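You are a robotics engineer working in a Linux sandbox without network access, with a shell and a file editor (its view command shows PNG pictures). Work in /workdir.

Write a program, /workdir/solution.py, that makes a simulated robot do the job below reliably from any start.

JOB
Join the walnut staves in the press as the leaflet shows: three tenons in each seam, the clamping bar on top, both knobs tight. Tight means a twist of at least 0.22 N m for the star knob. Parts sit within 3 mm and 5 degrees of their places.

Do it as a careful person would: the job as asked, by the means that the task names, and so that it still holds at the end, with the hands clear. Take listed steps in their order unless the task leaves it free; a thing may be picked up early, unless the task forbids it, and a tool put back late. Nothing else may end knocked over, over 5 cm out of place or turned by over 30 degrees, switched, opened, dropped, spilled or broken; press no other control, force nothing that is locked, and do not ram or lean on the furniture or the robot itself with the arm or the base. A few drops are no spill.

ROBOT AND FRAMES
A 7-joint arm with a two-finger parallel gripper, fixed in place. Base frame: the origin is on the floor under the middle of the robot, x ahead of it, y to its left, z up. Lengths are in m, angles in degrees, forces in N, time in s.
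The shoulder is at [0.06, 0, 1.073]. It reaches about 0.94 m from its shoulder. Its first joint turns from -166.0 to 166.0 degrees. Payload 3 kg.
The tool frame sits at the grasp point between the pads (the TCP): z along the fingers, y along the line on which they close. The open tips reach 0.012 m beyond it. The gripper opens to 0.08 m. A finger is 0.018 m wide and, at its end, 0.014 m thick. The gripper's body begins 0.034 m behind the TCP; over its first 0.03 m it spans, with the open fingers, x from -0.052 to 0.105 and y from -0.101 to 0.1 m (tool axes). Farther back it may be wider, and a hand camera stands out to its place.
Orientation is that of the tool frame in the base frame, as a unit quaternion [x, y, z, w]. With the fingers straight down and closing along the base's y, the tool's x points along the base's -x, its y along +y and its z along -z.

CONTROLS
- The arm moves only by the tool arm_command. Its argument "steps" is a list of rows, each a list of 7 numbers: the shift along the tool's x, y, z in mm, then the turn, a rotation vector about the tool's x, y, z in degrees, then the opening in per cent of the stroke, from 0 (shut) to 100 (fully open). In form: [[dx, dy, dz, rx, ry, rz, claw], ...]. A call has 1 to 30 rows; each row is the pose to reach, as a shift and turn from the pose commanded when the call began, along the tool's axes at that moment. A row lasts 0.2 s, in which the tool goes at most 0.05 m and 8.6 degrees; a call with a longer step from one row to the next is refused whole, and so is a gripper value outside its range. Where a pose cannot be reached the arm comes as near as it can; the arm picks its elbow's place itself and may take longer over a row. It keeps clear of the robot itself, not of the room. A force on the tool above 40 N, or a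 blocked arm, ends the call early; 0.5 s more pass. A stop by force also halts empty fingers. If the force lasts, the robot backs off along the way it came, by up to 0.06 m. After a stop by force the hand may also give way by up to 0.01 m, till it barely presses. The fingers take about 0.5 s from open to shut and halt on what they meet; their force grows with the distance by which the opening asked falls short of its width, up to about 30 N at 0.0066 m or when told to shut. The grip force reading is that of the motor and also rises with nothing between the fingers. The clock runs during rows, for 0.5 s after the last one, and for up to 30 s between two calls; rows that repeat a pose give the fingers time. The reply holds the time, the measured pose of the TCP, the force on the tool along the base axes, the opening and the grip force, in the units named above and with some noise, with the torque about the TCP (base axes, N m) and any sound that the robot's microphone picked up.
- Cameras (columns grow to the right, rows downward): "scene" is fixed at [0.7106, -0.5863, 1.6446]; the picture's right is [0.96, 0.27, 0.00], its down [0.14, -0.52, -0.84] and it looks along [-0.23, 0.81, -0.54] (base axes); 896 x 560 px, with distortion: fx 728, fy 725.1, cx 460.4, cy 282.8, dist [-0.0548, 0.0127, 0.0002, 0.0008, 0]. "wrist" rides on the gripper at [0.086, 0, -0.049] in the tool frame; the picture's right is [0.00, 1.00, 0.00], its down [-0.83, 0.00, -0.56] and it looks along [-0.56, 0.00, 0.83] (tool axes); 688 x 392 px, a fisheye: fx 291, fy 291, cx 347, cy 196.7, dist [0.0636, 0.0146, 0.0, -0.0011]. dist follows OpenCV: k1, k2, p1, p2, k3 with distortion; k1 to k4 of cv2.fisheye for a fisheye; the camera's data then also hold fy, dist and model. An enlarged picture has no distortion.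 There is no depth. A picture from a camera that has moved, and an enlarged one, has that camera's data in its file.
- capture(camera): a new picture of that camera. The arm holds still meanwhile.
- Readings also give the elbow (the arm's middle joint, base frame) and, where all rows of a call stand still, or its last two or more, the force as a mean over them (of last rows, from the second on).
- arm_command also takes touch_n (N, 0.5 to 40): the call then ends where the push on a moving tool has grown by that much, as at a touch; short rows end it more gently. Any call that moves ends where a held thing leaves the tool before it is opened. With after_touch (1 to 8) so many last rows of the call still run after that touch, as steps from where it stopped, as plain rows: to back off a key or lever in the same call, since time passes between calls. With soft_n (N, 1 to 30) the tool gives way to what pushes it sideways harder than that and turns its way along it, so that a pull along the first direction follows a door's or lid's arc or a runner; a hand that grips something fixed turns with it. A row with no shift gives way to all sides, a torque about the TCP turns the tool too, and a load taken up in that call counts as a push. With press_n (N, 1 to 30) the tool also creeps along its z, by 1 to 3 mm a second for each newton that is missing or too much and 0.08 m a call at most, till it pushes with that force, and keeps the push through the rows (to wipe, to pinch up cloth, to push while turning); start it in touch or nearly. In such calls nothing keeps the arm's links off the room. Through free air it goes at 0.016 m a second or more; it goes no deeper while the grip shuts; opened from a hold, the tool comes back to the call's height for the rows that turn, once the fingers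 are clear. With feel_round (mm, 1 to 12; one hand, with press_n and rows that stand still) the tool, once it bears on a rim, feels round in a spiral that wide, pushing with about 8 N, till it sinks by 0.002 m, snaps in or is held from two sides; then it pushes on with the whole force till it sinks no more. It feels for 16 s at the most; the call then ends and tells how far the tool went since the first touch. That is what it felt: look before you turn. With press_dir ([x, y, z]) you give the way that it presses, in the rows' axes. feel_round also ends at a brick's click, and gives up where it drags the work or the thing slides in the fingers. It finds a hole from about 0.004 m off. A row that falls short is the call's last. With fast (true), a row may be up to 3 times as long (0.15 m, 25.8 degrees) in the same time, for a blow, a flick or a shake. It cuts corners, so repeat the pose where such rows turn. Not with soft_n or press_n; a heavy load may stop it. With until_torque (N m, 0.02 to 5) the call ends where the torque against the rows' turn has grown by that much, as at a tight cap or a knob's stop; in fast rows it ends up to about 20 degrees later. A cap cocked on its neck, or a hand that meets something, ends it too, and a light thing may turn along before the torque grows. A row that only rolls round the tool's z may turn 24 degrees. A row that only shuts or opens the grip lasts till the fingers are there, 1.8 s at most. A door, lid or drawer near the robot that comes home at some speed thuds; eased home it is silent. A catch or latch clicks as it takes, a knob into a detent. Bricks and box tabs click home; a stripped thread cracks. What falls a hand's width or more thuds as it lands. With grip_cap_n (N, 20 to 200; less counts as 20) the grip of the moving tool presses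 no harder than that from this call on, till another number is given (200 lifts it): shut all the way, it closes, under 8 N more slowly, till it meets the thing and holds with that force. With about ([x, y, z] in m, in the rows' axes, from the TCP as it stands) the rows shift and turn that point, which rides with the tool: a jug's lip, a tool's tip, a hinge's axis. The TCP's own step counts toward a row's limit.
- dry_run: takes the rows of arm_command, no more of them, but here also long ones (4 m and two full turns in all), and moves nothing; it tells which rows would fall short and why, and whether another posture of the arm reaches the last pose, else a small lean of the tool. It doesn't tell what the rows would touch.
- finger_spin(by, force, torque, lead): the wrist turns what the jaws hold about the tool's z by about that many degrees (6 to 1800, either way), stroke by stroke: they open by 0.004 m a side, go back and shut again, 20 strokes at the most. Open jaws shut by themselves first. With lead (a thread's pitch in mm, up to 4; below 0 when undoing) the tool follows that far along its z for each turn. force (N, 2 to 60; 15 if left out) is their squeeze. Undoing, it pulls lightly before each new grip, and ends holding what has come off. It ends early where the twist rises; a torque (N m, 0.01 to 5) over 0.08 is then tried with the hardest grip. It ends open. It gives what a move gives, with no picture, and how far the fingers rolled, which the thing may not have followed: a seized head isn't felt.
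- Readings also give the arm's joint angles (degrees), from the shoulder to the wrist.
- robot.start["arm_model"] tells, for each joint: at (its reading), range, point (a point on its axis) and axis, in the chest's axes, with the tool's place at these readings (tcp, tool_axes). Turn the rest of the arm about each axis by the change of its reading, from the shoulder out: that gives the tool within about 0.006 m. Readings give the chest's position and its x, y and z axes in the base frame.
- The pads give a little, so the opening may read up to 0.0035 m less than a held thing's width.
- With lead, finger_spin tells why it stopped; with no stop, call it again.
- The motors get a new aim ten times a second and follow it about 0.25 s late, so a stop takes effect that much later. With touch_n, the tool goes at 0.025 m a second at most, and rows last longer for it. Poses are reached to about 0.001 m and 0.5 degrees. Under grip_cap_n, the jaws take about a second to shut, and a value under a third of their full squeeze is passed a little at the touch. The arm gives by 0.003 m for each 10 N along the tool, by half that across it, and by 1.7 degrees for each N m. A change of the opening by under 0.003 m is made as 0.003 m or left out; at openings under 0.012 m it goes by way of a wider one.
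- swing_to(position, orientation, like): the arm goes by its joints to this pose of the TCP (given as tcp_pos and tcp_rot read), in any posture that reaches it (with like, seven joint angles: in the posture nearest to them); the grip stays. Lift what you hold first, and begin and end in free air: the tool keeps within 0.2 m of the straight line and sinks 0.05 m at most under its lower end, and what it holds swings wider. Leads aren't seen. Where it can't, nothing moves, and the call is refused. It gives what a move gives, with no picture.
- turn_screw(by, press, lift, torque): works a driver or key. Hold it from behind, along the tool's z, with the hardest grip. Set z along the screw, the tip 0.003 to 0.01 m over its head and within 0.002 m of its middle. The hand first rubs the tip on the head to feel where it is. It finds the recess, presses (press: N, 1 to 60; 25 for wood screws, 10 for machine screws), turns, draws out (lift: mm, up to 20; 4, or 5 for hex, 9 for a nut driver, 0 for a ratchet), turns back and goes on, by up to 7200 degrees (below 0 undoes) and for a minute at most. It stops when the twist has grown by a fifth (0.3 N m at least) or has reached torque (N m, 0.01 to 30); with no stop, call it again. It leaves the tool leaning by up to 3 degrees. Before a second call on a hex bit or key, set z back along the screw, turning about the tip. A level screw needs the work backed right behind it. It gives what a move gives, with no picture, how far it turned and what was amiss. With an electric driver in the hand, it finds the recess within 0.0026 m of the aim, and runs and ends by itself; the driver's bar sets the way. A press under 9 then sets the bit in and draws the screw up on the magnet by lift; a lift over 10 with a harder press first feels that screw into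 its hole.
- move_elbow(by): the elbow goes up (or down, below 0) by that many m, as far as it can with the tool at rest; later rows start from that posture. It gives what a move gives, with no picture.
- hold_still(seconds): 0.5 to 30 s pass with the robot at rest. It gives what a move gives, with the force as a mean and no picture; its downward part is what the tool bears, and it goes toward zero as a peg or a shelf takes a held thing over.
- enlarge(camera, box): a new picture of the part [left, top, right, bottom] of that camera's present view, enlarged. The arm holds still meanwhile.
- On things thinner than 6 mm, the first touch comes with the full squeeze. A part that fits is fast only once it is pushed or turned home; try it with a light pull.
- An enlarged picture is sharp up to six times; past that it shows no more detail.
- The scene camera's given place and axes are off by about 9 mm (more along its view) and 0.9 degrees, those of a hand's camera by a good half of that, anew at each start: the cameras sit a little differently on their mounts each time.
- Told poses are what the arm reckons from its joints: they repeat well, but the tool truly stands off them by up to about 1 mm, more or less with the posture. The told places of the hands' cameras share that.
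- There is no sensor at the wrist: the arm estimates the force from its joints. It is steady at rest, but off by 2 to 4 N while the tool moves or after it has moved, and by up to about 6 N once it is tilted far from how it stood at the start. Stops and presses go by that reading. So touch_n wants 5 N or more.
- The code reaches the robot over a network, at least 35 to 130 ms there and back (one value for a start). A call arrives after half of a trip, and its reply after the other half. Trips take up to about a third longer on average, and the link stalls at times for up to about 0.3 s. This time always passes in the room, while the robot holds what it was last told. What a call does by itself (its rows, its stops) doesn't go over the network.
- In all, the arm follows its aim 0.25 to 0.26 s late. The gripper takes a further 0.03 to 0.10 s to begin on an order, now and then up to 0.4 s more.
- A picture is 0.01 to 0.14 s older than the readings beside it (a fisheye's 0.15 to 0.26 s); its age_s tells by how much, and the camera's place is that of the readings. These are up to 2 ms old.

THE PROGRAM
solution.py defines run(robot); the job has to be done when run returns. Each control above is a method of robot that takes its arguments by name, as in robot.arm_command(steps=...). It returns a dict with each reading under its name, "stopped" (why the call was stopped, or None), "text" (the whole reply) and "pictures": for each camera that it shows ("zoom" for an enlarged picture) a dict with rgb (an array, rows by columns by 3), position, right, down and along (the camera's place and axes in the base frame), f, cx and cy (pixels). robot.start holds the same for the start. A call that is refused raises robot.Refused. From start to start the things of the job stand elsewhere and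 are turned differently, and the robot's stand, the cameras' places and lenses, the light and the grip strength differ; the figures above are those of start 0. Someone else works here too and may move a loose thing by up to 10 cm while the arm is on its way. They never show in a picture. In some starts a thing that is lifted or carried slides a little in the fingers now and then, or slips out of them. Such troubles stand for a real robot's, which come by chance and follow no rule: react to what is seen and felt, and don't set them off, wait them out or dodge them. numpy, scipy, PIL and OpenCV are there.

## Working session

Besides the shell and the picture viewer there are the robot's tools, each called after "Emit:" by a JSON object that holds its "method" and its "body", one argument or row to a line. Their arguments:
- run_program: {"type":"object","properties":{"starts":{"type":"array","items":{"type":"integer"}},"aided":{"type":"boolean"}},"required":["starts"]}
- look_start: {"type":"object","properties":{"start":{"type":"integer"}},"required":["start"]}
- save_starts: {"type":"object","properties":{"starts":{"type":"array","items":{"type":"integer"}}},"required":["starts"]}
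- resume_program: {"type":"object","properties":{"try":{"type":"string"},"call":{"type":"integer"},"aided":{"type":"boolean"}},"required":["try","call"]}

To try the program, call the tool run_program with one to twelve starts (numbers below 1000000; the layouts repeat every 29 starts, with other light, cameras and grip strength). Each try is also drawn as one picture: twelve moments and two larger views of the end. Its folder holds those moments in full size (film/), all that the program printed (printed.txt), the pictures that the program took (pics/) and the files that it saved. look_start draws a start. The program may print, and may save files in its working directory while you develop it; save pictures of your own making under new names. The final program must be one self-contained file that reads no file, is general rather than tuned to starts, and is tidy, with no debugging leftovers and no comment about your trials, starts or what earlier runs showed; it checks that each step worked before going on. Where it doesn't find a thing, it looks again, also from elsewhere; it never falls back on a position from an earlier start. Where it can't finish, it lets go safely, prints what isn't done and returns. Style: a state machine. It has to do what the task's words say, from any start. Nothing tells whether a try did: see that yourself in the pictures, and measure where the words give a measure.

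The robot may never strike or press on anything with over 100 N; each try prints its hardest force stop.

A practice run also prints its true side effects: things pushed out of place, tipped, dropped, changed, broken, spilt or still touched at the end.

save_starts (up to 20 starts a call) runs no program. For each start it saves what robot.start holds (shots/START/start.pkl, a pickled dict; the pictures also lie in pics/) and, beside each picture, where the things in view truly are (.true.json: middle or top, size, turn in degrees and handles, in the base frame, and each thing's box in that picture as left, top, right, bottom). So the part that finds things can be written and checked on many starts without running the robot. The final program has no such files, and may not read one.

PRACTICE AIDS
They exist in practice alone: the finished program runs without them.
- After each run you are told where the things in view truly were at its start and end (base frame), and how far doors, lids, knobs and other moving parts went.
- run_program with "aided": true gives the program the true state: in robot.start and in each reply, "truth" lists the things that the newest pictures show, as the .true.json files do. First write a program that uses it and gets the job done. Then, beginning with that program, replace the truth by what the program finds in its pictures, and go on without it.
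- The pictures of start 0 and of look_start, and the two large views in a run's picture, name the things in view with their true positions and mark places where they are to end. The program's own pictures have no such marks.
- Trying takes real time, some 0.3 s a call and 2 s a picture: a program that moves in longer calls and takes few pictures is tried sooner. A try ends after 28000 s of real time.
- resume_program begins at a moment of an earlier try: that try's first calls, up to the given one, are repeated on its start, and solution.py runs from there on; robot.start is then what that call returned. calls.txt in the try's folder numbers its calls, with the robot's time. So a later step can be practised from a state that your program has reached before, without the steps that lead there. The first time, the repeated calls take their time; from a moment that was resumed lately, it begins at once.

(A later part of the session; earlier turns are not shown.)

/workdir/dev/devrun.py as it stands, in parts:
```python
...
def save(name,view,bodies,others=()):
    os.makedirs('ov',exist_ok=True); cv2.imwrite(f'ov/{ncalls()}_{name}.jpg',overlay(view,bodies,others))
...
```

Emit:
{"method": "run_program", "body": {
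  "starts": [231,237,238,239,240,241,242,243,244,245,246,247]
}}

```text
start 231: the program ran to its end; ended at 1012 s after 537 calls; force stops 0; side effects: none; picture: runs/056_start231/film.png
truly, at the start (base frame, m): outer walnut stave middle [0.238, 0.681, 0.768], turned 41.0 degrees; small loose tenon middle [0.562, 0.226, 0.772], turned -59.0 degrees; small loose tenon middle [0.603, 0.251, 0.772], turned -59.0 degrees; small loose tenon middle [0.644, 0.275, 0.772], turned -59.0 degrees; inner walnut stave middle [0.07, 0.801, 0.768], turned -168.0 degrees; small loose tenon middle [0.584, 0.19, 0.772], turned -59.0 degrees; small loose tenon middle [0.625, 0.215, 0.772], turned -59.0 degrees; small loose tenon middle [0.666, 0.239, 0.772], turned -59.0 degrees; inner walnut stave middle [0.847, 0.424, 0.768], turned -29.0 degrees; small loose tenon middle [0.605, 0.154, 0.772], turned -59.0 degrees; small loose tenon middle [0.646, 0.179, 0.772], turned -59.0 degrees; small loose tenon middle [0.688, 0.203, 0.772], turned -59.0 degrees; outer walnut stave middle [0.199, 0.74, 0.768], turned 49.0 degrees; maple clamping bar middle [0.406, 0.448, 0.751], turned -42.0 degrees; star knob middle [0.529, 0.68, 0.751], turned 169.0 degrees; star knob middle [0.345, 0.376, 0.751], turned 27.0 degrees
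truly, at the end (base frame, m): outer walnut stave middle [0.461, 0.546, 0.786], turned -45.0 degrees; small loose tenon middle [0.562, 0.226, 0.772], turned -59.0 degrees; small loose tenon middle [0.603, 0.251, 0.772], turned -59.0 degrees; small loose tenon middle [0.644, 0.275, 0.772], turned -59.0 degrees; inner walnut stave middle [0.461, 0.546, 0.842], turned 135.0 degrees; small loose tenon middle [0.532, 0.474, 0.869], turned -45.0 degrees; small loose tenon middle [0.461, 0.545, 0.869], turned -45.0 degrees; small loose tenon middle [0.39, 0.617, 0.869], turned 135.0 degrees; inner walnut stave middle [0.858, 0.441, 0.752], turned -29.0 degrees; outer walnut stave middle [0.199, 0.74, 0.768], turned 49.0 degrees; maple clamping bar middle [0.787, 0.192, 0.751], turned -135.0 degrees; star knob middle [0.22, 0.589, 0.751], turned 135.0 degrees; star knob middle [0.345, 0.376, 0.751], turned 27.0 degrees
Trouble in state grasp: something is in the way of the grip on the inner stave
Trouble in state grasp: the fingers missed the inner stave
Trouble in state choose: no inner stave is to be found
Trouble in state choose: no inner stave is to be found
Trouble in state choose: no inner stave is to be found
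Not fitted: inner stave, tenon, tenon, tenon, last outer stave, bar, knob, knob
The knobs are not tight.

start 237: the program ran to its end; ended at 1399 s after 612 calls; force stops 0; side effects: none; picture: runs/056_start237/film.png
truly, at the start (base frame, m): outer walnut stave middle [0.485, 0.262, 0.768], turned -2.0 degrees; small loose tenon middle [0.535, -0.277, 0.772], turned -103.0 degrees; small loose tenon middle [0.581, -0.288, 0.772], turned -103.0 degrees; small loose tenon middle [0.628, -0.299, 0.772], turned -103.0 degrees; inner walnut stave middle [0.541, 0.484, 0.768], turned -21.0 degrees; small loose tenon middle [0.525, -0.318, 0.772], turned -103.0 degrees; small loose tenon middle [0.572, -0.329, 0.772], turned -103.0 degrees; small loose tenon middle [0.618, -0.34, 0.772], turned -103.0 degrees; inner walnut stave middle [0.47, -0.215, 0.768], turned -2.0 degrees; small loose tenon middle [0.515, -0.359, 0.772], turned -103.0 degrees; small loose tenon middle [0.562, -0.37, 0.772], turned -103.0 degrees; small loose tenon middle [0.609, -0.381, 0.772], turned -103.0 degrees; outer walnut stave middle [0.525, 0.344, 0.768], turned 6.0 degrees; maple clamping bar middle [0.472, 0.028, 0.751], turned -88.0 degrees; star knob middle [0.371, 0.057, 0.751], turned -173.0 degrees; star knob middle [0.398, -0.141, 0.751], turned 24.0 degrees
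truly, at the end (base frame, m): outer walnut stave middle [0.562, 0.009, 0.786], turned -90.0 degrees; inner walnut stave middle [0.563, 0.008, 0.898], turned -90.0 degrees; inner walnut stave middle [0.563, 0.008, 0.842], turned 90.0 degrees; outer walnut stave middle [0.563, 0.009, 0.954], turned -90.0 degrees; maple clamping bar middle [0.562, 0.01, 0.993], turned -90.0 degrees; star knob middle [0.562, -0.164, 1.015], turned -178.0 degrees; star knob middle [0.562, 0.184, 1.015], turned 51.0 degrees
Trouble in state carry: the tenon has left the fingers
The panel is joined and both knobs are tight.

start 238: the program ran to its end; ended at 1291 s after 530 calls; force stops 0; side effects: none; picture: runs/056_start238/film.png
truly, at the start (base frame, m): outer walnut stave middle [0.062, 0.65, 0.768], turned 49.0 degrees; small loose tenon middle [0.375, 0.191, 0.772], turned -42.0 degrees; small loose tenon middle [0.407, 0.226, 0.772], turned -42.0 degrees; small loose tenon middle [0.439, 0.262, 0.772], turned -42.0 degrees; inner walnut stave middle [-0.075, 0.819, 0.768], turned -117.0 degrees; small loose tenon middle [0.406, 0.163, 0.772], turned -42.0 degrees; small loose tenon middle [0.438, 0.198, 0.772], turned -42.0 degrees; small loose tenon middle [0.47, 0.234, 0.772], turned -42.0 degrees; inner walnut stave middle [0.68, 0.189, 0.768], turned -140.0 degrees; small loose tenon middle [0.438, 0.135, 0.772], turned -42.0 degrees; small loose tenon middle [0.47, 0.17, 0.772], turned -42.0 degrees; small loose tenon middle [0.502, 0.206, 0.772], turned -42.0 degrees; outer walnut stave middle [0.005, 0.719, 0.768], turned 46.0 degrees; maple clamping bar middle [0.197, 0.456, 0.751], turned -45.0 degrees; star knob middle [0.22, 0.346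, 0.751], turned -57.0 degrees; star knob middle [0.144, 0.396, 0.751], turned -124.0 degrees
truly, at the end (base frame, m): outer walnut stave middle [0.284, 0.511, 0.786], turned -45.0 degrees; inner walnut stave middle [0.284, 0.512, 0.898], turned 135.0 degrees; inner walnut stave middle [0.283, 0.512, 0.842], turned -45.0 degrees; outer walnut stave middle [0.284, 0.511, 0.954], turned -45.0 degrees; maple clamping bar middle [0.284, 0.51, 0.993], turned 135.0 degrees; star knob middle [0.407, 0.387, 1.015], turned -37.0 degrees; star knob middle [0.161, 0.634, 1.015], turned -49.0 degrees
The panel is joined and both knobs are tight.

start 239: the program ran to its end; ended at 1379 s after 545 calls; force stops 0; side effects: none; picture: runs/056_start239/film.png
truly, at the start (base frame, m): outer walnut stave middle [0.18, 0.58, 0.768], turned 40.0 degrees; small loose tenon middle [0.587, 0.106, 0.772], turned -39.0 degrees; small loose tenon middle [0.618, 0.143, 0.772], turned -39.0 degrees; small loose tenon middle [0.648, 0.181, 0.772], turned -39.0 degrees; inner walnut stave middle [0.068, 0.751, 0.768], turned 76.0 degrees; small loose tenon middle [0.62, 0.08, 0.772], turned -39.0 degrees; small loose tenon middle [0.65, 0.117, 0.772], turned -39.0 degrees; small loose tenon middle [0.681, 0.154, 0.772], turned -39.0 degrees; inner walnut stave middle [0.554, 0.213, 0.768], turned 36.0 degrees; small loose tenon middle [0.653, 0.053, 0.772], turned -39.0 degrees; small loose tenon middle [0.683, 0.091, 0.772], turned -39.0 degrees; small loose tenon middle [0.713, 0.128, 0.772], turned -39.0 degrees; outer walnut stave middle [0.129, 0.62, 0.768], turned 47.0 degrees; maple clamping bar middle [0.306, 0.346, 0.751], turned -48.0 degrees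; star knob middle [0.389, 0.605, 0.751], turned -10.0 degrees; star knob middle [0.522, 0.501, 0.751], turned -104.0 degrees
truly, at the end (base frame, m): outer walnut stave middle [0.426, 0.44, 0.786], turned -45.0 degrees; inner walnut stave middle [0.426, 0.44, 0.842], turned -45.0 degrees; inner walnut stave middle [0.426, 0.441, 0.898], turned -45.0 degrees; outer walnut stave middle [0.425, 0.441, 0.954], turned -45.0 degrees; maple clamping bar middle [0.426, 0.44, 0.993], turned -45.0 degrees; star knob middle [0.549, 0.317, 1.015], turned 44.0 degrees; star knob middle [0.303, 0.563, 1.015], turned 135.0 degrees
The panel is joined and both knobs are tight.

start 240: the program ran to its end; ended at 1422 s after 573 calls; force stops 0; side effects: none; picture: runs/056_start240/film.png
truly, at the start (base frame, m): outer walnut stave middle [0.242, 0.626, 0.768], turned 44.0 degrees; small loose tenon middle [0.614, 0.171, 0.772], turned -49.0 degrees; small loose tenon middle [0.65, 0.203, 0.772], turned -49.0 degrees; small loose tenon middle [0.687, 0.234, 0.772], turned -49.0 degrees; inner walnut stave middle [0.051, 0.785, 0.768], turned -153.0 degrees; small loose tenon middle [0.642, 0.139, 0.772], turned -49.0 degrees; small loose tenon middle [0.678, 0.171, 0.772], turned -49.0 degrees; small loose tenon middle [0.714, 0.202, 0.772], turned -49.0 degrees; inner walnut stave middle [0.585, 0.25, 0.768], turned 39.0 degrees; small loose tenon middle [0.669, 0.108, 0.772], turned -49.0 degrees; small loose tenon middle [0.705, 0.139, 0.772], turned -49.0 degrees; small loose tenon middle [0.742, 0.171, 0.772], turned -49.0 degrees; outer walnut stave middle [0.204, 0.706, 0.768], turned 59.0 degrees; maple clamping bar middle [0.361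, 0.412, 0.751], turned -44.0 degrees; star knob middle [0.344, 0.308, 0.751], turned -163.0 degrees; star knob middle [0.609, 0.601, 0.751], turned 105.0 degrees
truly, at the end (base frame, m): outer walnut stave middle [0.462, 0.475, 0.786], turned -45.0 degrees; inner walnut stave middle [0.462, 0.475, 0.898], turned 135.0 degrees; inner walnut stave middle [0.462, 0.476, 0.842], turned -45.0 degrees; outer walnut stave middle [0.461, 0.476, 0.954], turned -45.0 degrees; maple clamping bar middle [0.461, 0.476, 0.993], turned -45.0 degrees; star knob middle [0.584, 0.352, 1.015], turned 172.0 degrees; star knob middle [0.338, 0.598, 1.015], turned 96.0 degrees
Trouble in state calibrate: the pictures of the press do not agree
The panel is joined and both knobs are tight.

start 241: the program ran to its end; ended at 1342 s after 538 calls; force stops 0; side effects: none; picture: runs/056_start241/film.png
truly, at the start (base frame, m): outer walnut stave middle [0.769, -0.407, 0.768], turned -136.0 degrees; small loose tenon middle [0.239, -0.52, 0.772], turned -132.0 degrees; small loose tenon middle [0.275, -0.552, 0.772], turned -132.0 degrees; small loose tenon middle [0.311, -0.584, 0.772], turned -132.0 degrees; inner walnut stave middle [0.953, -0.02, 0.768], turned 156.0 degrees; small loose tenon middle [0.211, -0.552, 0.772], turned -132.0 degrees; small loose tenon middle [0.247, -0.584, 0.772], turned -132.0 degrees; small loose tenon middle [0.283, -0.616, 0.772], turned -132.0 degrees; inner walnut stave middle [0.407, -0.554, 0.768], turned -30.0 degrees; small loose tenon middle [0.183, -0.583, 0.772], turned -132.0 degrees; small loose tenon middle [0.219, -0.615, 0.772], turned -132.0 degrees; small loose tenon middle [0.255, -0.647,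 0.772], turned -132.0 degrees; outer walnut stave middle [0.808, -0.12, 0.768], turned -52.0 degrees; maple clamping bar middle [0.557, -0.288, 0.751], turned -133.0 degrees; star knob middle [0.654, -0.084, 0.751], turned 90.0 degrees; star knob middle [0.516, -0.236, 0.751], turned 52.0 degrees
truly, at the end (base frame, m): outer walnut stave middle [0.617, -0.391, 0.786], turned -135.0 degrees; inner walnut stave middle [0.618, -0.391, 0.898], turned 45.0 degrees; inner walnut stave middle [0.617, -0.391, 0.842], turned 45.0 degrees; outer walnut stave middle [0.618, -0.391, 0.954], turned -135.0 degrees; maple clamping bar middle [0.616, -0.39, 0.993], turned -135.0 degrees; star knob middle [0.494, -0.513, 1.015], turned 115.0 degrees; star knob middle [0.74, -0.267, 1.015], turned 62.0 degrees
The panel is joined and both knobs are tight.

start 242: the program ran to its end; ended at 892 s after 419 calls; force stops 0; side effects: none; picture: runs/056_start242/film.png
truly, at the start (base frame, m): outer walnut stave middle [0.643, 0.333, 0.768], turned -1.0 degrees; small loose tenon middle [0.673, -0.283, 0.772], turned -104.0 degrees; small loose tenon middle [0.72, -0.295, 0.772], turned -104.0 degrees; small loose tenon middle [0.767, -0.306, 0.772], turned -104.0 degrees; inner walnut stave middle [0.637, 0.533, 0.768], turned -160.0 degrees; small loose tenon middle [0.663, -0.324, 0.772], turned -104.0 degrees; small loose tenon middle [0.71, -0.335, 0.772], turned -104.0 degrees; small loose tenon middle [0.757, -0.347, 0.772], turned -104.0 degrees; inner walnut stave middle [0.642, -0.206, 0.768], turned -2.0 degrees; small loose tenon middle [0.653, -0.365, 0.772], turned -104.0 degrees; small loose tenon middle [0.7, -0.376, 0.772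], turned -104.0 degrees; small loose tenon middle [0.747, -0.388, 0.772], turned -104.0 degrees; outer walnut stave middle [0.616, 0.422, 0.768], turned 5.0 degrees; maple clamping bar middle [0.556, 0.078, 0.751], turned -92.0 degrees; star knob middle [0.47, 0.16, 0.751], turned -40.0 degrees; star knob middle [0.544, -0.353, 0.751], turned -142.0 degrees
truly, at the end (base frame, m): outer walnut stave middle [0.662, 0.059, 0.786], turned -90.0 degrees; small loose tenon middle [0.662, 0.06, 0.925], turned -90.0 degrees; small loose tenon middle [0.662, 0.161, 0.925], turned 89.0 degrees; small loose tenon middle [0.762, -0.311, 0.773], turned -70.0 degrees; inner walnut stave middle [0.662, 0.059, 0.842], turned 90.0 degrees; inner walnut stave middle [0.662, 0.061, 0.898], turned -90.0 degrees; outer walnut stave middle [0.616, 0.422, 0.768], turned 5.0 degrees; maple clamping bar middle [0.521, 0.096, 0.751], turned -92.0 degrees; star knob middle [0.47, 0.16, 0.751], turned -40.0 degrees; star knob middle [0.544, -0.353, 0.751], turned -142.0 degrees
Trouble in state carry: the arm was stopped: stopped in row 5: the held thing left the tool; the commanded pose is now the measured one
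Trouble in state choose: no tenon is within the hand's reach
Trouble in state choose: no tenon is within the hand's reach
Trouble in state choose: no tenon is within the hand's reach
Not fitted: tenon, last outer stave, bar, knob, knob
The knobs are not tight.

start 243: the program ran to its end; ended at 1435 s after 588 calls; force stops 0; side effects: none; picture: runs/056_start243/film.png
truly, at the start (base frame, m): outer walnut stave middle [0.199, 0.707, 0.768], turned 49.0 degrees; small loose tenon middle [0.633, 0.353, 0.772], turned -47.0 degrees; small loose tenon middle [0.668, 0.385, 0.772], turned -47.0 degrees; small loose tenon middle [0.703, 0.418, 0.772], turned -47.0 degrees; inner walnut stave middle [0.069, 0.842, 0.768], turned 24.0 degrees; small loose tenon middle [0.661, 0.322, 0.772], turned -47.0 degrees; small loose tenon middle [0.696, 0.354, 0.772], turned -47.0 degrees; small loose tenon middle [0.732, 0.387, 0.772], turned -47.0 degrees; inner walnut stave middle [0.577, 0.398, 0.768], turned 48.0 degrees; small loose tenon middle [0.689, 0.291, 0.772], turned -47.0 degrees; small loose tenon middle [0.725, 0.324, 0.772], turned -47.0 degrees; small loose tenon middle [0.76, 0.356, 0.772], turned -47.0 degrees; outer walnut stave middle [0.14, 0.756, 0.768], turned 42.0 degrees; maple clamping bar middle [0.354, 0.51, 0.751], turned -44.0 degrees; star knob middle [0.455, 0.73, 0.751], turned -178.0 degrees; star knob middle [0.36, 0.368, 0.751], turned -36.0 degrees
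truly, at the end (base frame, m): outer walnut stave middle [0.426, 0.581, 0.786], turned -45.0 degrees; inner walnut stave middle [0.426, 0.581, 0.898], turned -45.0 degrees; inner walnut stave middle [0.426, 0.581, 0.842], turned -45.0 degrees; outer walnut stave middle [0.425, 0.582, 0.954], turned -45.0 degrees; maple clamping bar middle [0.425, 0.582, 0.993], turned 135.0 degrees; star knob middle [0.549, 0.458, 1.015], turned -156.0 degrees; star knob middle [0.303, 0.704, 1.015], turned 10.0 degrees
The panel is joined and both knobs are tight.

start 244: the program ran to its end; ended at 1705 s after 695 calls; force stops 0; side effects: none; picture: runs/056_start244/film.png
truly, at the start (base frame, m): outer walnut stave middle [0.543, 0.495, 0.768], turned 1.0 degrees; small loose tenon middle [0.507, -0.117, 0.772], turned -83.0 degrees; small loose tenon middle [0.554, -0.112, 0.772], turned -83.0 degrees; small loose tenon middle [0.602, -0.106, 0.772], turned -83.0 degrees; inner walnut stave middle [0.539, 0.628, 0.768], turned 1.0 degrees; small loose tenon middle [0.512, -0.159, 0.772], turned -83.0 degrees; small loose tenon middle [0.559, -0.153, 0.772], turned -83.0 degrees; small loose tenon middle [0.607, -0.148, 0.772], turned -83.0 degrees; inner walnut stave middle [0.437, 0.025, 0.768], turned -93.0 degrees; small loose tenon middle [0.516, -0.201, 0.772], turned -83.0 degrees; small loose tenon middle [0.564, -0.195, 0.772], turned -83.0 degrees; small loose tenon middle [0.612, -0.19, 0.772], turned -83.0 degrees; outer walnut stave middle [0.54, 0.572, 0.768], turned -5.0 degrees; maple clamping bar middle [0.51, 0.184, 0.751], turned 90.0 degrees; star knob middle [0.705, 0.375, 0.751], turned -152.0 degrees; star knob middle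 [0.435, 0.241, 0.751], turned -50.0 degrees
truly, at the end (base frame, m): outer walnut stave middle [0.612, 0.21, 0.786], turned -90.0 degrees; inner walnut stave middle [0.613, 0.209, 0.898], turned -90.0 degrees; inner walnut stave middle [0.613, 0.211, 0.842], turned 90.0 degrees; outer walnut stave middle [0.613, 0.21, 0.954], turned -90.0 degrees; maple clamping bar middle [0.612, 0.209, 0.993], turned -90.0 degrees; star knob middle [0.612, 0.036, 1.015], turned -142.0 degrees; star knob middle [0.612, 0.384, 1.015], turned 24.0 degrees
Trouble in state lift: the arm was stopped: stopped in row 6: the held thing left the tool; the commanded pose is now the measured one
Trouble in state lift: the arm was stopped: stopped in row 5: the held thing left the tool; the commanded pose is now the measured one
Trouble in state carry: there is no place for the knob
Trouble in state carry: there is no place for the knob
Trouble in state carry: there is no place for the knob
Trouble in state carry: there is no place for the knob
The panel is joined and both knobs are tight.

start 245: the program ran to its end; ended at 1274 s after 526 calls; force stops 0; side effects: none; picture: runs/056_start245/film.png
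truly, at the start (base frame, m): outer walnut stave middle [0.501, 0.46, 0.768], turned -1.0 degrees; small loose tenon middle [0.384, -0.115, 0.772], turned -82.0 degrees; small loose tenon middle [0.431, -0.108, 0.772], turned -82.0 degrees; small loose tenon middle [0.479, -0.101, 0.772], turned -82.0 degrees; inner walnut stave middle [0.513, 0.681, 0.768], turned 13.0 degrees; small loose tenon middle [0.39, -0.156, 0.772], turned -82.0 degrees; small loose tenon middle [0.437, -0.149, 0.772], turned -82.0 degrees; small loose tenon middle [0.485, -0.142, 0.772], turned -82.0 degrees; inner walnut stave middle [0.514, -0.038, 0.768], turned 3.0 degrees; small loose tenon middle [0.396, -0.198, 0.772], turned -82.0 degrees; small loose tenon middle [0.443, -0.191, 0.772], turned -82.0 degrees; small loose tenon middle [0.491, -0.184, 0.772], turned -82.0 degrees; outer walnut stave middle [0.506, 0.57, 0.768], turned -1.0 degrees; maple clamping bar middle [0.444, 0.195, 0.751], turned -94.0 degrees; star knob middle [0.36, 0.176, 0.751], turned -156.0 degrees; star knob middle [0.369, 0.365, 0.751], turned -16.0 degrees
truly, at the end (base frame, m): outer walnut stave middle [0.562, 0.211, 0.786], turned -90.0 degrees; inner walnut stave middle [0.563, 0.21, 0.898], turned -90.0 degrees; inner walnut stave middle [0.562, 0.209, 0.842], turned -90.0 degrees; outer walnut stave middle [0.563, 0.21, 0.954], turned -90.0 degrees; maple clamping bar middle [0.562, 0.211, 0.993], turned -90.0 degrees; star knob middle [0.562, 0.384, 1.015], turned -104.0 degrees; star knob middle [0.562, 0.036, 1.015], turned -21.0 degrees
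The panel is joined and both knobs are tight.

start 246: the program ran to its end; ended at 1334 s after 533 calls; force stops 0; side effects: none; picture: runs/056_start246/film.png
truly, at the start (base frame, m): outer walnut stave middle [0.153, 0.601, 0.768], turned -147.0 degrees; small loose tenon middle [0.54, 0.165, 0.772], turned -82.0 degrees; small loose tenon middle [0.588, 0.172, 0.772], turned -82.0 degrees; small loose tenon middle [0.635, 0.178, 0.772], turned -82.0 degrees; inner walnut stave middle [-0.004, 0.788, 0.768], turned -157.0 degrees; small loose tenon middle [0.546, 0.124, 0.772], turned -82.0 degrees; small loose tenon middle [0.593, 0.13, 0.772], turned -82.0 degrees; small loose tenon middle [0.641, 0.136, 0.772], turned -82.0 degrees; inner walnut stave middle [0.502, 0.219, 0.768], turned 47.0 degrees; small loose tenon middle [0.551, 0.082, 0.772], turned -82.0 degrees; small loose tenon middle [0.599, 0.088, 0.772], turned -82.0 degrees; small loose tenon middle [0.646, 0.095, 0.772], turned -82.0 degrees; outer walnut stave middle [0.083, 0.634, 0.768], turned 45.0 degrees; maple clamping bar middle [0.3, 0.362, 0.751], turned -48.0 degrees; star knob middle [-0.033, 0.597, 0.751], turned -152.0 degrees; star knob middle [0.482, 0.531, 0.751], turned -139.0 degrees
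truly, at the end (base frame, m): outer walnut stave middle [0.355, 0.44, 0.786], turned 135.0 degrees; inner walnut stave middle [0.355, 0.441, 0.898], turned 135.0 degrees; inner walnut stave middle [0.354, 0.441, 0.842], turned 135.0 degrees; outer walnut stave middle [0.355, 0.441, 0.954], turned -45.0 degrees; maple clamping bar middle [0.355, 0.44, 0.993], turned 135.0 degrees; star knob middle [0.478, 0.317, 1.015], turned 164.0 degrees; star knob middle [0.232, 0.563, 1.015], turned -75.0 degrees
The panel is joined and both knobs are tight.

start 247: the program ran to its end; ended at 1472 s after 585 calls; force stops 0; side effects: none; picture: runs/056_start247/film.png
truly, at the start (base frame, m): outer walnut stave middle [0.084, 0.599, 0.768], turned 58.0 degrees; small loose tenon middle [0.469, 0.219, 0.772], turned -79.0 degrees; small loose tenon middle [0.516, 0.228, 0.772], turned -79.0 degrees; small loose tenon middle [0.563, 0.237, 0.772], turned -79.0 degrees; inner walnut stave middle [-0.044, 0.769, 0.768], turned 7.0 degrees; small loose tenon middle [0.477, 0.178, 0.772], turned -79.0 degrees; small loose tenon middle [0.524, 0.187, 0.772], turned -79.0 degrees; small loose tenon middle [0.571, 0.196, 0.772], turned -79.0 degrees; inner walnut stave middle [0.404, 0.096, 0.768], turned -51.0 degrees; small loose tenon middle [0.484, 0.137, 0.772], turned -79.0 degrees; small loose tenon middle [0.532, 0.146, 0.772], turned -79.0 degrees; small loose tenon middle [0.579, 0.155, 0.772], turned -79.0 degrees; outer walnut stave middle [0.056, 0.682, 0.768], turned 46.0 degrees; maple clamping bar middle [0.246, 0.372, 0.751], turned 131.0 degrees; star knob middle [0.409, 0.625, 0.751], turned -125.0 degrees; star knob middle [0.48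, 0.476, 0.751], turned 120.0 degrees
truly, at the end (base frame, m): outer walnut stave middle [0.32, 0.475, 0.786], turned -45.0 degrees; inner walnut stave middle [0.32, 0.476, 0.898], turned -45.0 degrees; inner walnut stave middle [0.32, 0.475, 0.842], turned -45.0 degrees; outer walnut stave middle [0.32, 0.476, 0.954], turned -45.0 degrees; maple clamping bar middle [0.321, 0.475, 0.993], turned 135.0 degrees; star knob middle [0.443, 0.352, 1.015], turned -120.0 degrees; star knob middle [0.197, 0.598, 1.015], turned -135.0 degrees
The panel is joined and both knobs are tight.
```

```bash
cd /workdir && cmp solution.py dev/solution_056.py && ls runs/056_start242 runs/056_start242/film; tail -30 runs/056_start242/calls.txt; ls runs/056_start242/pics | tail -12; echo; tail -60 runs/056_start231/calls.txt | cut -c1-200; ls runs/056_start231/pics | tail -12
```

```text
runs/056_start242:
calls.txt
film
film.png
pics
printed.txt
solution.py

runs/056_start242/film:
00_0s.png
01_25s.png
02_69s.png
03_96s.png
04_160s.png
05_204s.png
06_286s.png
07_365s.png
08_509s.png
09_628s.png
10_824s.png
11_892s.png
390 839.7 s arm_command
391 841.1 s arm_command
392 841.3 s enlarge
393 843.4 s arm_command
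394 844.9 s arm_command
395 845.0 s enlarge
396 847.2 s arm_command
397 848.7 s swing_to
398 850.3 s arm_command
399 850.5 s enlarge
400 852.6 s arm_command
401 854.0 s arm_command
402 854.2 s enlarge
403 856.2 s arm_command
404 857.7 s arm_command
405 857.9 s enlarge
406 865.6 s arm_command
407 867.1 s arm_command
408 867.2 s enlarge
409 869.1 s arm_command
410 870.6 s arm_command
411 870.7 s enlarge
412 876.2 s arm_command
413 877.6 s arm_command
414 878.7 s swing_to
415 879.9 s swing_to
416 881.3 s arm_command
417 881.5 s enlarge
418 890.9 s arm_command
419 892.3 s arm_command
448_zoom.json
448_zoom.png
451_zoom.json
451_zoom.png
454_zoom.json
454_zoom.png
458_zoom.json
458_zoom.png
461_zoom.json
461_zoom.png
467_zoom.json
467_zoom.png

478 915.5 s arm_command
479 915.6 s enlarge
480 917.6 s arm_command
481 919.0 s arm_command
482 919.1 s enlarge
483 921.2 s arm_command
484 922.4 s swing_to
485 923.6 s swing_to
486 925.0 s arm_command
487 925.1 s enlarge
488 932.7 s arm_command
489 933.9 s swing_to
490 935.0 s swing_to
491 936.4 s arm_command
492 936.5 s enlarge
493 939.3 s arm_command
494 940.7 s arm_command
495 940.8 s enlarge
496 943.0 s arm_command
497 944.4 s arm_command
498 944.5 s enlarge
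499 946.7 s arm_command
500 948.1 s arm_command
501 948.2 s enlarge
502 950.0 s arm_command
503 951.4 s swing_to
504 952.8 s arm_command
505 952.9 s enlarge
506 954.9 s arm_command
507 956.3 s arm_command
508 956.4 s enlarge
509 965.3 s arm_command
510 966.8 s swing_to
511 968.2 s arm_command
512 968.3 s enlarge
513 971.0 s arm_command
514 972.4 s arm_command
515 972.5 s enlarge
516 974.8 s arm_command
517 976.2 s arm_command
518 976.3 s enlarge
519 978.4 s arm_command
520 979.8 s arm_command
521 979.9 s enlarge
522 982.0 s arm_command
523 983.4 s arm_command
524 983.5 s enlarge
525 985.7 s arm_command
526 986.9 s swing_to
527 988.2 s swing_to
528 989.6 s arm_command
529 989.7 s enlarge
530 1001.5 s arm_command
531 1002.9 s swing_to
532 1004.1 s swing_to
533 1005.5 s arm_command
534 1005.6 s enlarge
535 1009.1 s arm_command
536 1010.3 s swing_to
537 1011.7 s arm_command
566_zoom.json
566_zoom.png
570_zoom.json
570_zoom.png
573_zoom.json
573_zoom.png
576_zoom.json
576_zoom.png
581_zoom.json
581_zoom.png
586_zoom.json
586_zoom.png
```

View /workdir/runs/056_start242/film.png

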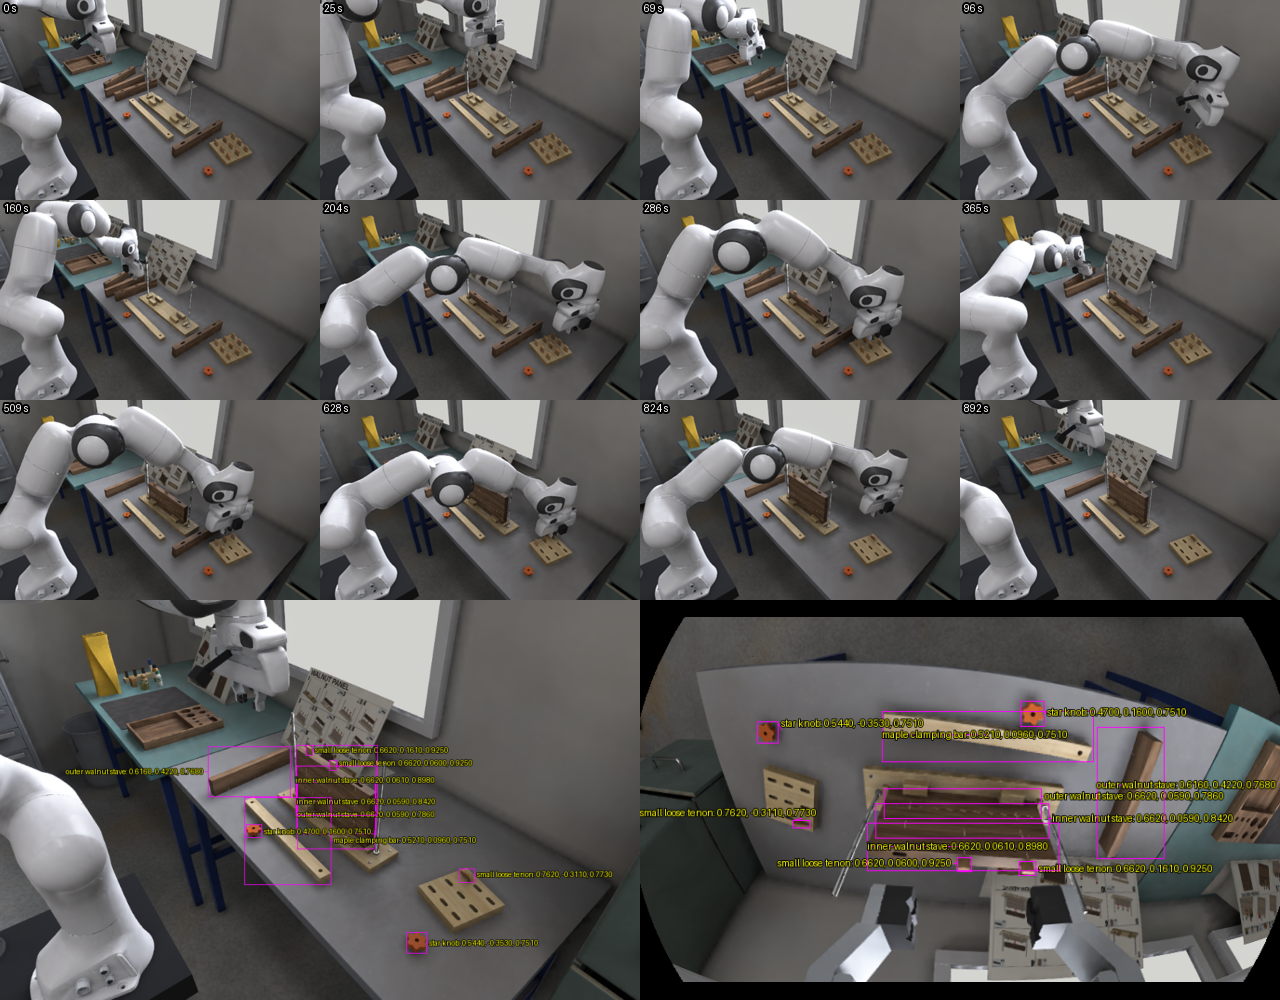

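View /workdir/runs/056_start231/film.png

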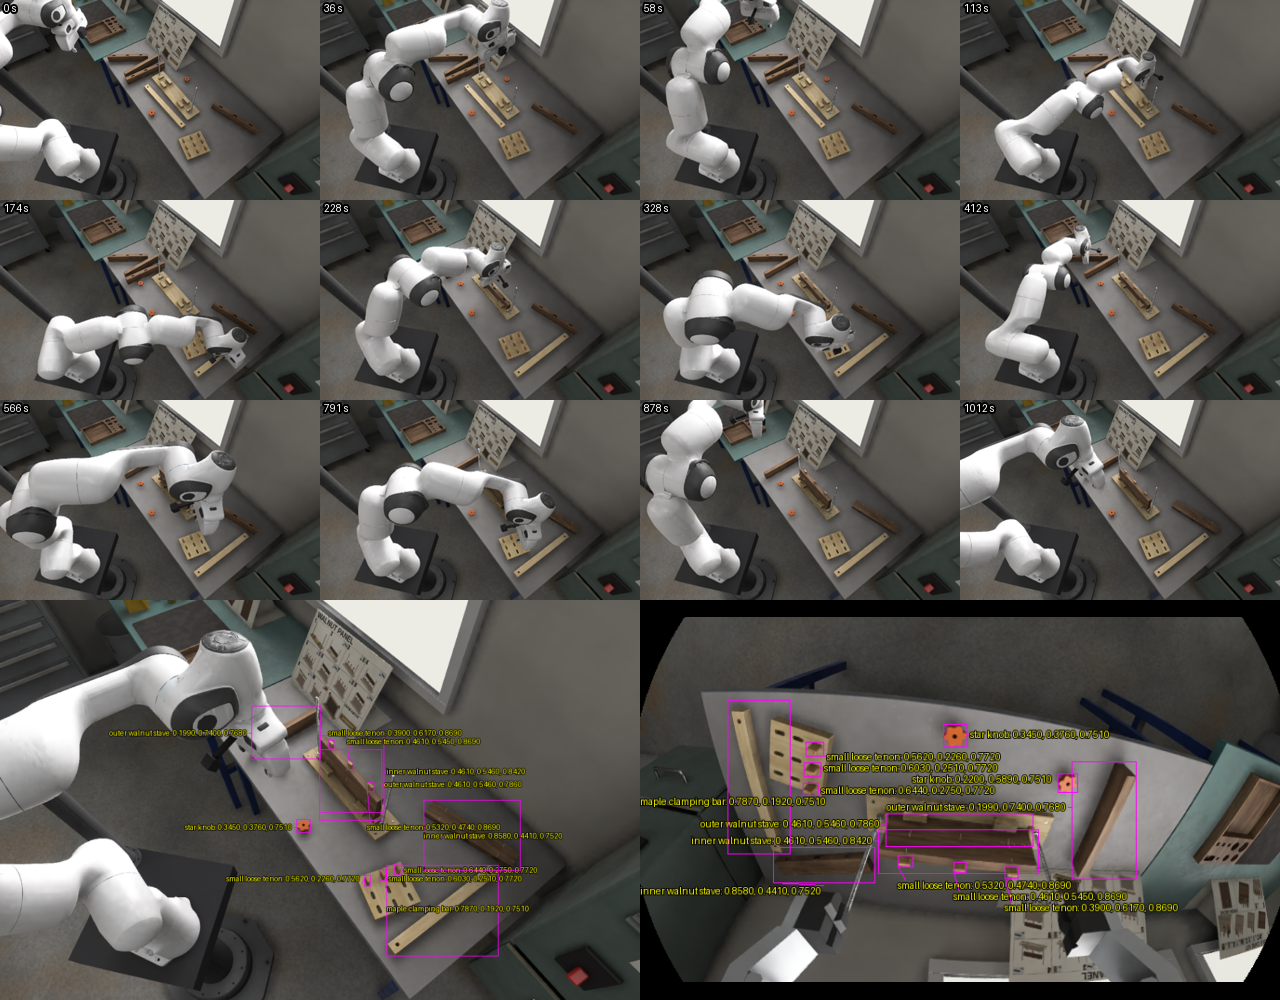

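View /workdir/runs/056_start244/film.png

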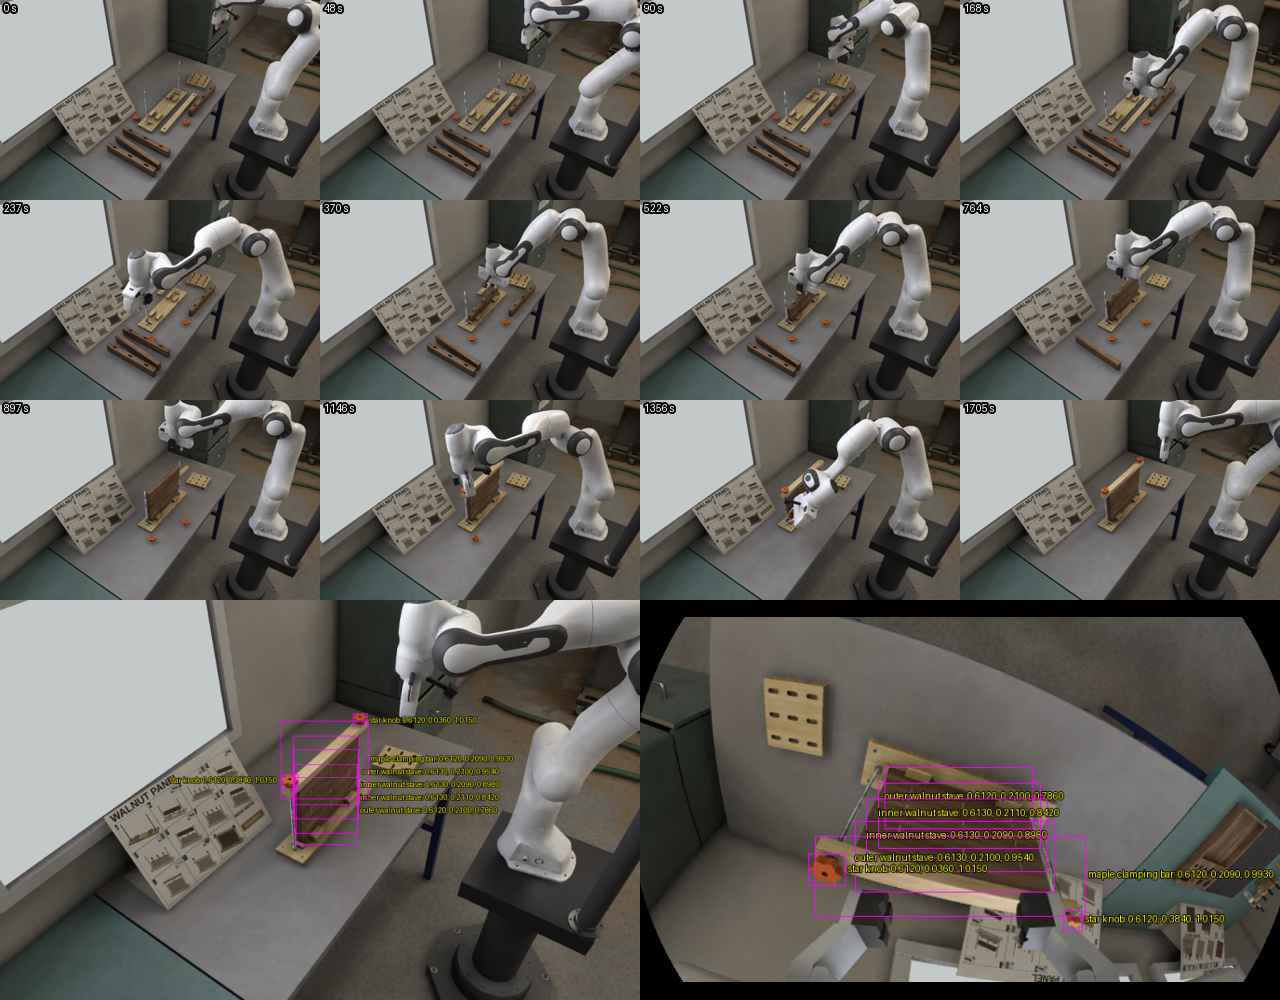

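```bash
cd /workdir && ls runs/056_start231/film; python3 - <<'E'
from PIL import Image
import glob
fs=sorted(glob.glob('runs/056_start231/film/*.png'))[6:12]
ims=[Image.open(f).convert('RGB') for f in fs]
w,h=ims[0].size
print(w,h)
out=Image.new('RGB',(3*480,2*420))
for i,im in enumerate(ims):
    c=im.crop((int(w*.45),int(h*.25),int(w*.95),int(h*.95))).resize((480,420))
    out.paste(c,((i%3)*480,(i//3)*420))
out.save('dev/check231.png')
E
grep -n -i "start [0-9]\|trial\|earlier run\|debug\|todo\|practice\|aided\|truth" solution.py; grep -n "^import\|^from\|print(" solution.py; head -30 solution.py; cat runs/056_start231/printed.txt | head -20
```

```text
00_0s.png
01_36s.png
02_58s.png
03_113s.png
04_174s.png
05_228s.png
06_328s.png
07_412s.png
08_566s.png
09_791s.png
10_878s.png
11_1012s.png
640 400
635:    trials = []
640:        trials.append((agreement(seen, [view], tolerance=0.7 * MM)[0], seen.pose))
641:        if trials[-1][0] > 0.95:
643:    share, pose = max(trials, key=lambda trial: trial[0])
1283:    before, trials = part.pose, []
1293:            trials.append((evidence(part, view) - 0.03 * np.linalg.norm((part.pose - before)[:3, 3]) / MM, part.pose))
1294:        part.pose = max(trials, key=lambda trial: trial[0])[1]
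1331:        trials = []
1337:                trials.append((1.0 if kind is KNOB else quality, part))
1338:                if trials[-1][0] > 0.85:
1340:        quality, part = max(trials, key=lambda trial: trial[0], default=(0, None))
2202:        bench, trials = self.bench, []
2211:            trials.append((agreement(leaflet, near, tolerance=2 * MM)[0], leaflet))
2212:        share, leaflet = max(trials, key=lambda trial: trial[0])
2266:        bench, trials = self.bench, []
2275:            trials.append((fit_standing(rack, views, bench.in_view() + tenons), rack))
2276:        quality, rack = max(trials, key=lambda trial: trial[0])
2349:        trial, views = Part(part.kind, part.pose), self.end_views(part, heading_of(self.arm.pose))
2350:        if views and fit_standing(trial, views, self.bench.in_view(part), doubt=1.5 * MM) > SURE_FIT:
2351:            part.pose = part.pose @ shift((inverse(part.pose) @ trial.pose)[0, 3])
2395:            trials = []
2400:                trials.append((quality_of(part, [view], others), part.pose))
2401:            quality, part.pose = max(trials, key=lambda trial: trial[0])
2414:        others, trials = self.bench.in_view(knob), []
2417:            trial = Part(KNOB, upright(*rod, knob.pose[2, 3], yaw_of(knob.pose) + yaw))
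2418:            search(trial, [view], (0.7 * MM, 0.7 * MM, 1.5 * MM, 0, 0, 6.0), others)
2419:            refine({trial: (trial.pose.copy(), (1 * MM, 1 * MM, 3 * MM, 0.1, 0.1, 20.0))}, [view], others)
2420:            trials.append((quality_of(trial, [view], others), trial.pose))
2421:        quality, pose = max(trials, key=lambda trial: trial[0])
7:import collections
8:import functools
9:import itertools
10:import math
12:import cv2
13:import numpy as np
14:from scipy.optimize import least_squares
15:from scipy.spatial.transform import Rotation
2457:                print(f"Trouble in state {state.__name__}: {trouble}")
2858:            print("Not fitted:", ", ".join(left))
2859:        print("The panel is joined and both knobs are tight." if self.tight else "The knobs are not tight.")
"""Joins four walnut staves in the press, with three tenons in each seam, the bar and two knobs.

Every part is found by fitting its edges to enlarged pictures of the wrist camera, whose mount is
calibrated on the press. A state machine fetches, carries, seats and checks one part after the other.
Lengths are in metres and angles in degrees; a pose is a 4 x 4 matrix.
"""
import collections
import functools
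import itertools
import math

import cv2
import numpy as np
from scipy.optimize import least_squares
from scipy.spatial.transform import Rotation

MM = 0.001


# ---------------------------------------------------------------- poses

UP = np.array([0.0, 0.0, 1.0])


def unit(v):
    v = np.asarray(v, float)
    return v / np.maximum(np.linalg.norm(v, axis=-1, keepdims=True), 1e-12)


def wrap(degrees, period=360.0):
Trouble in state grasp: something is in the way of the grip on the inner stave
Trouble in state grasp: the fingers missed the inner stave
Trouble in state choose: no inner stave is to be found
Trouble in state choose: no inner stave is to be found
Trouble in state choose: no inner stave is to be found
Not fitted: inner stave, tenon, tenon, tenon, last outer stave, bar, knob, knob
The knobs are not tight.
```

View /workdir/dev/check231.png

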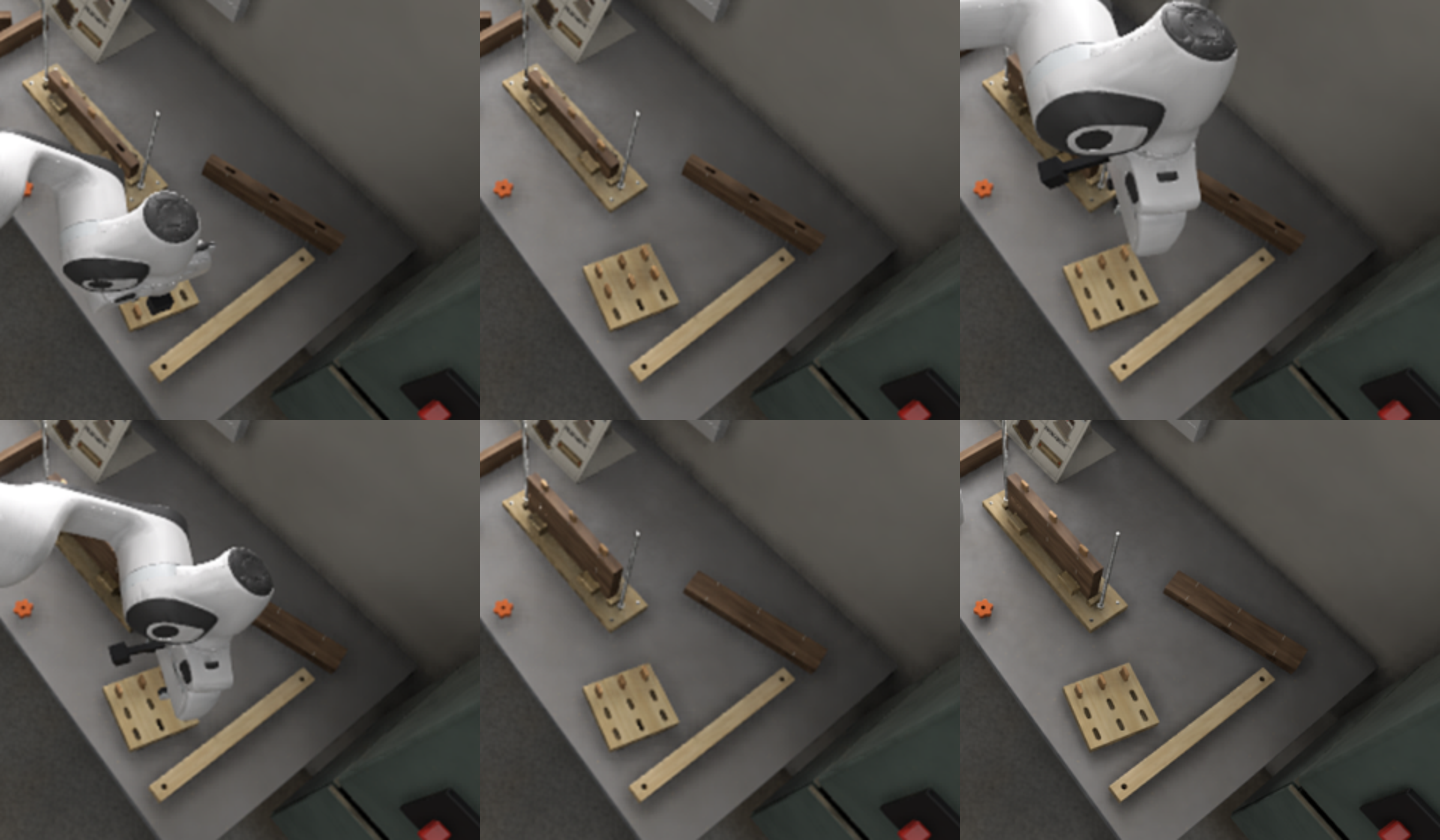

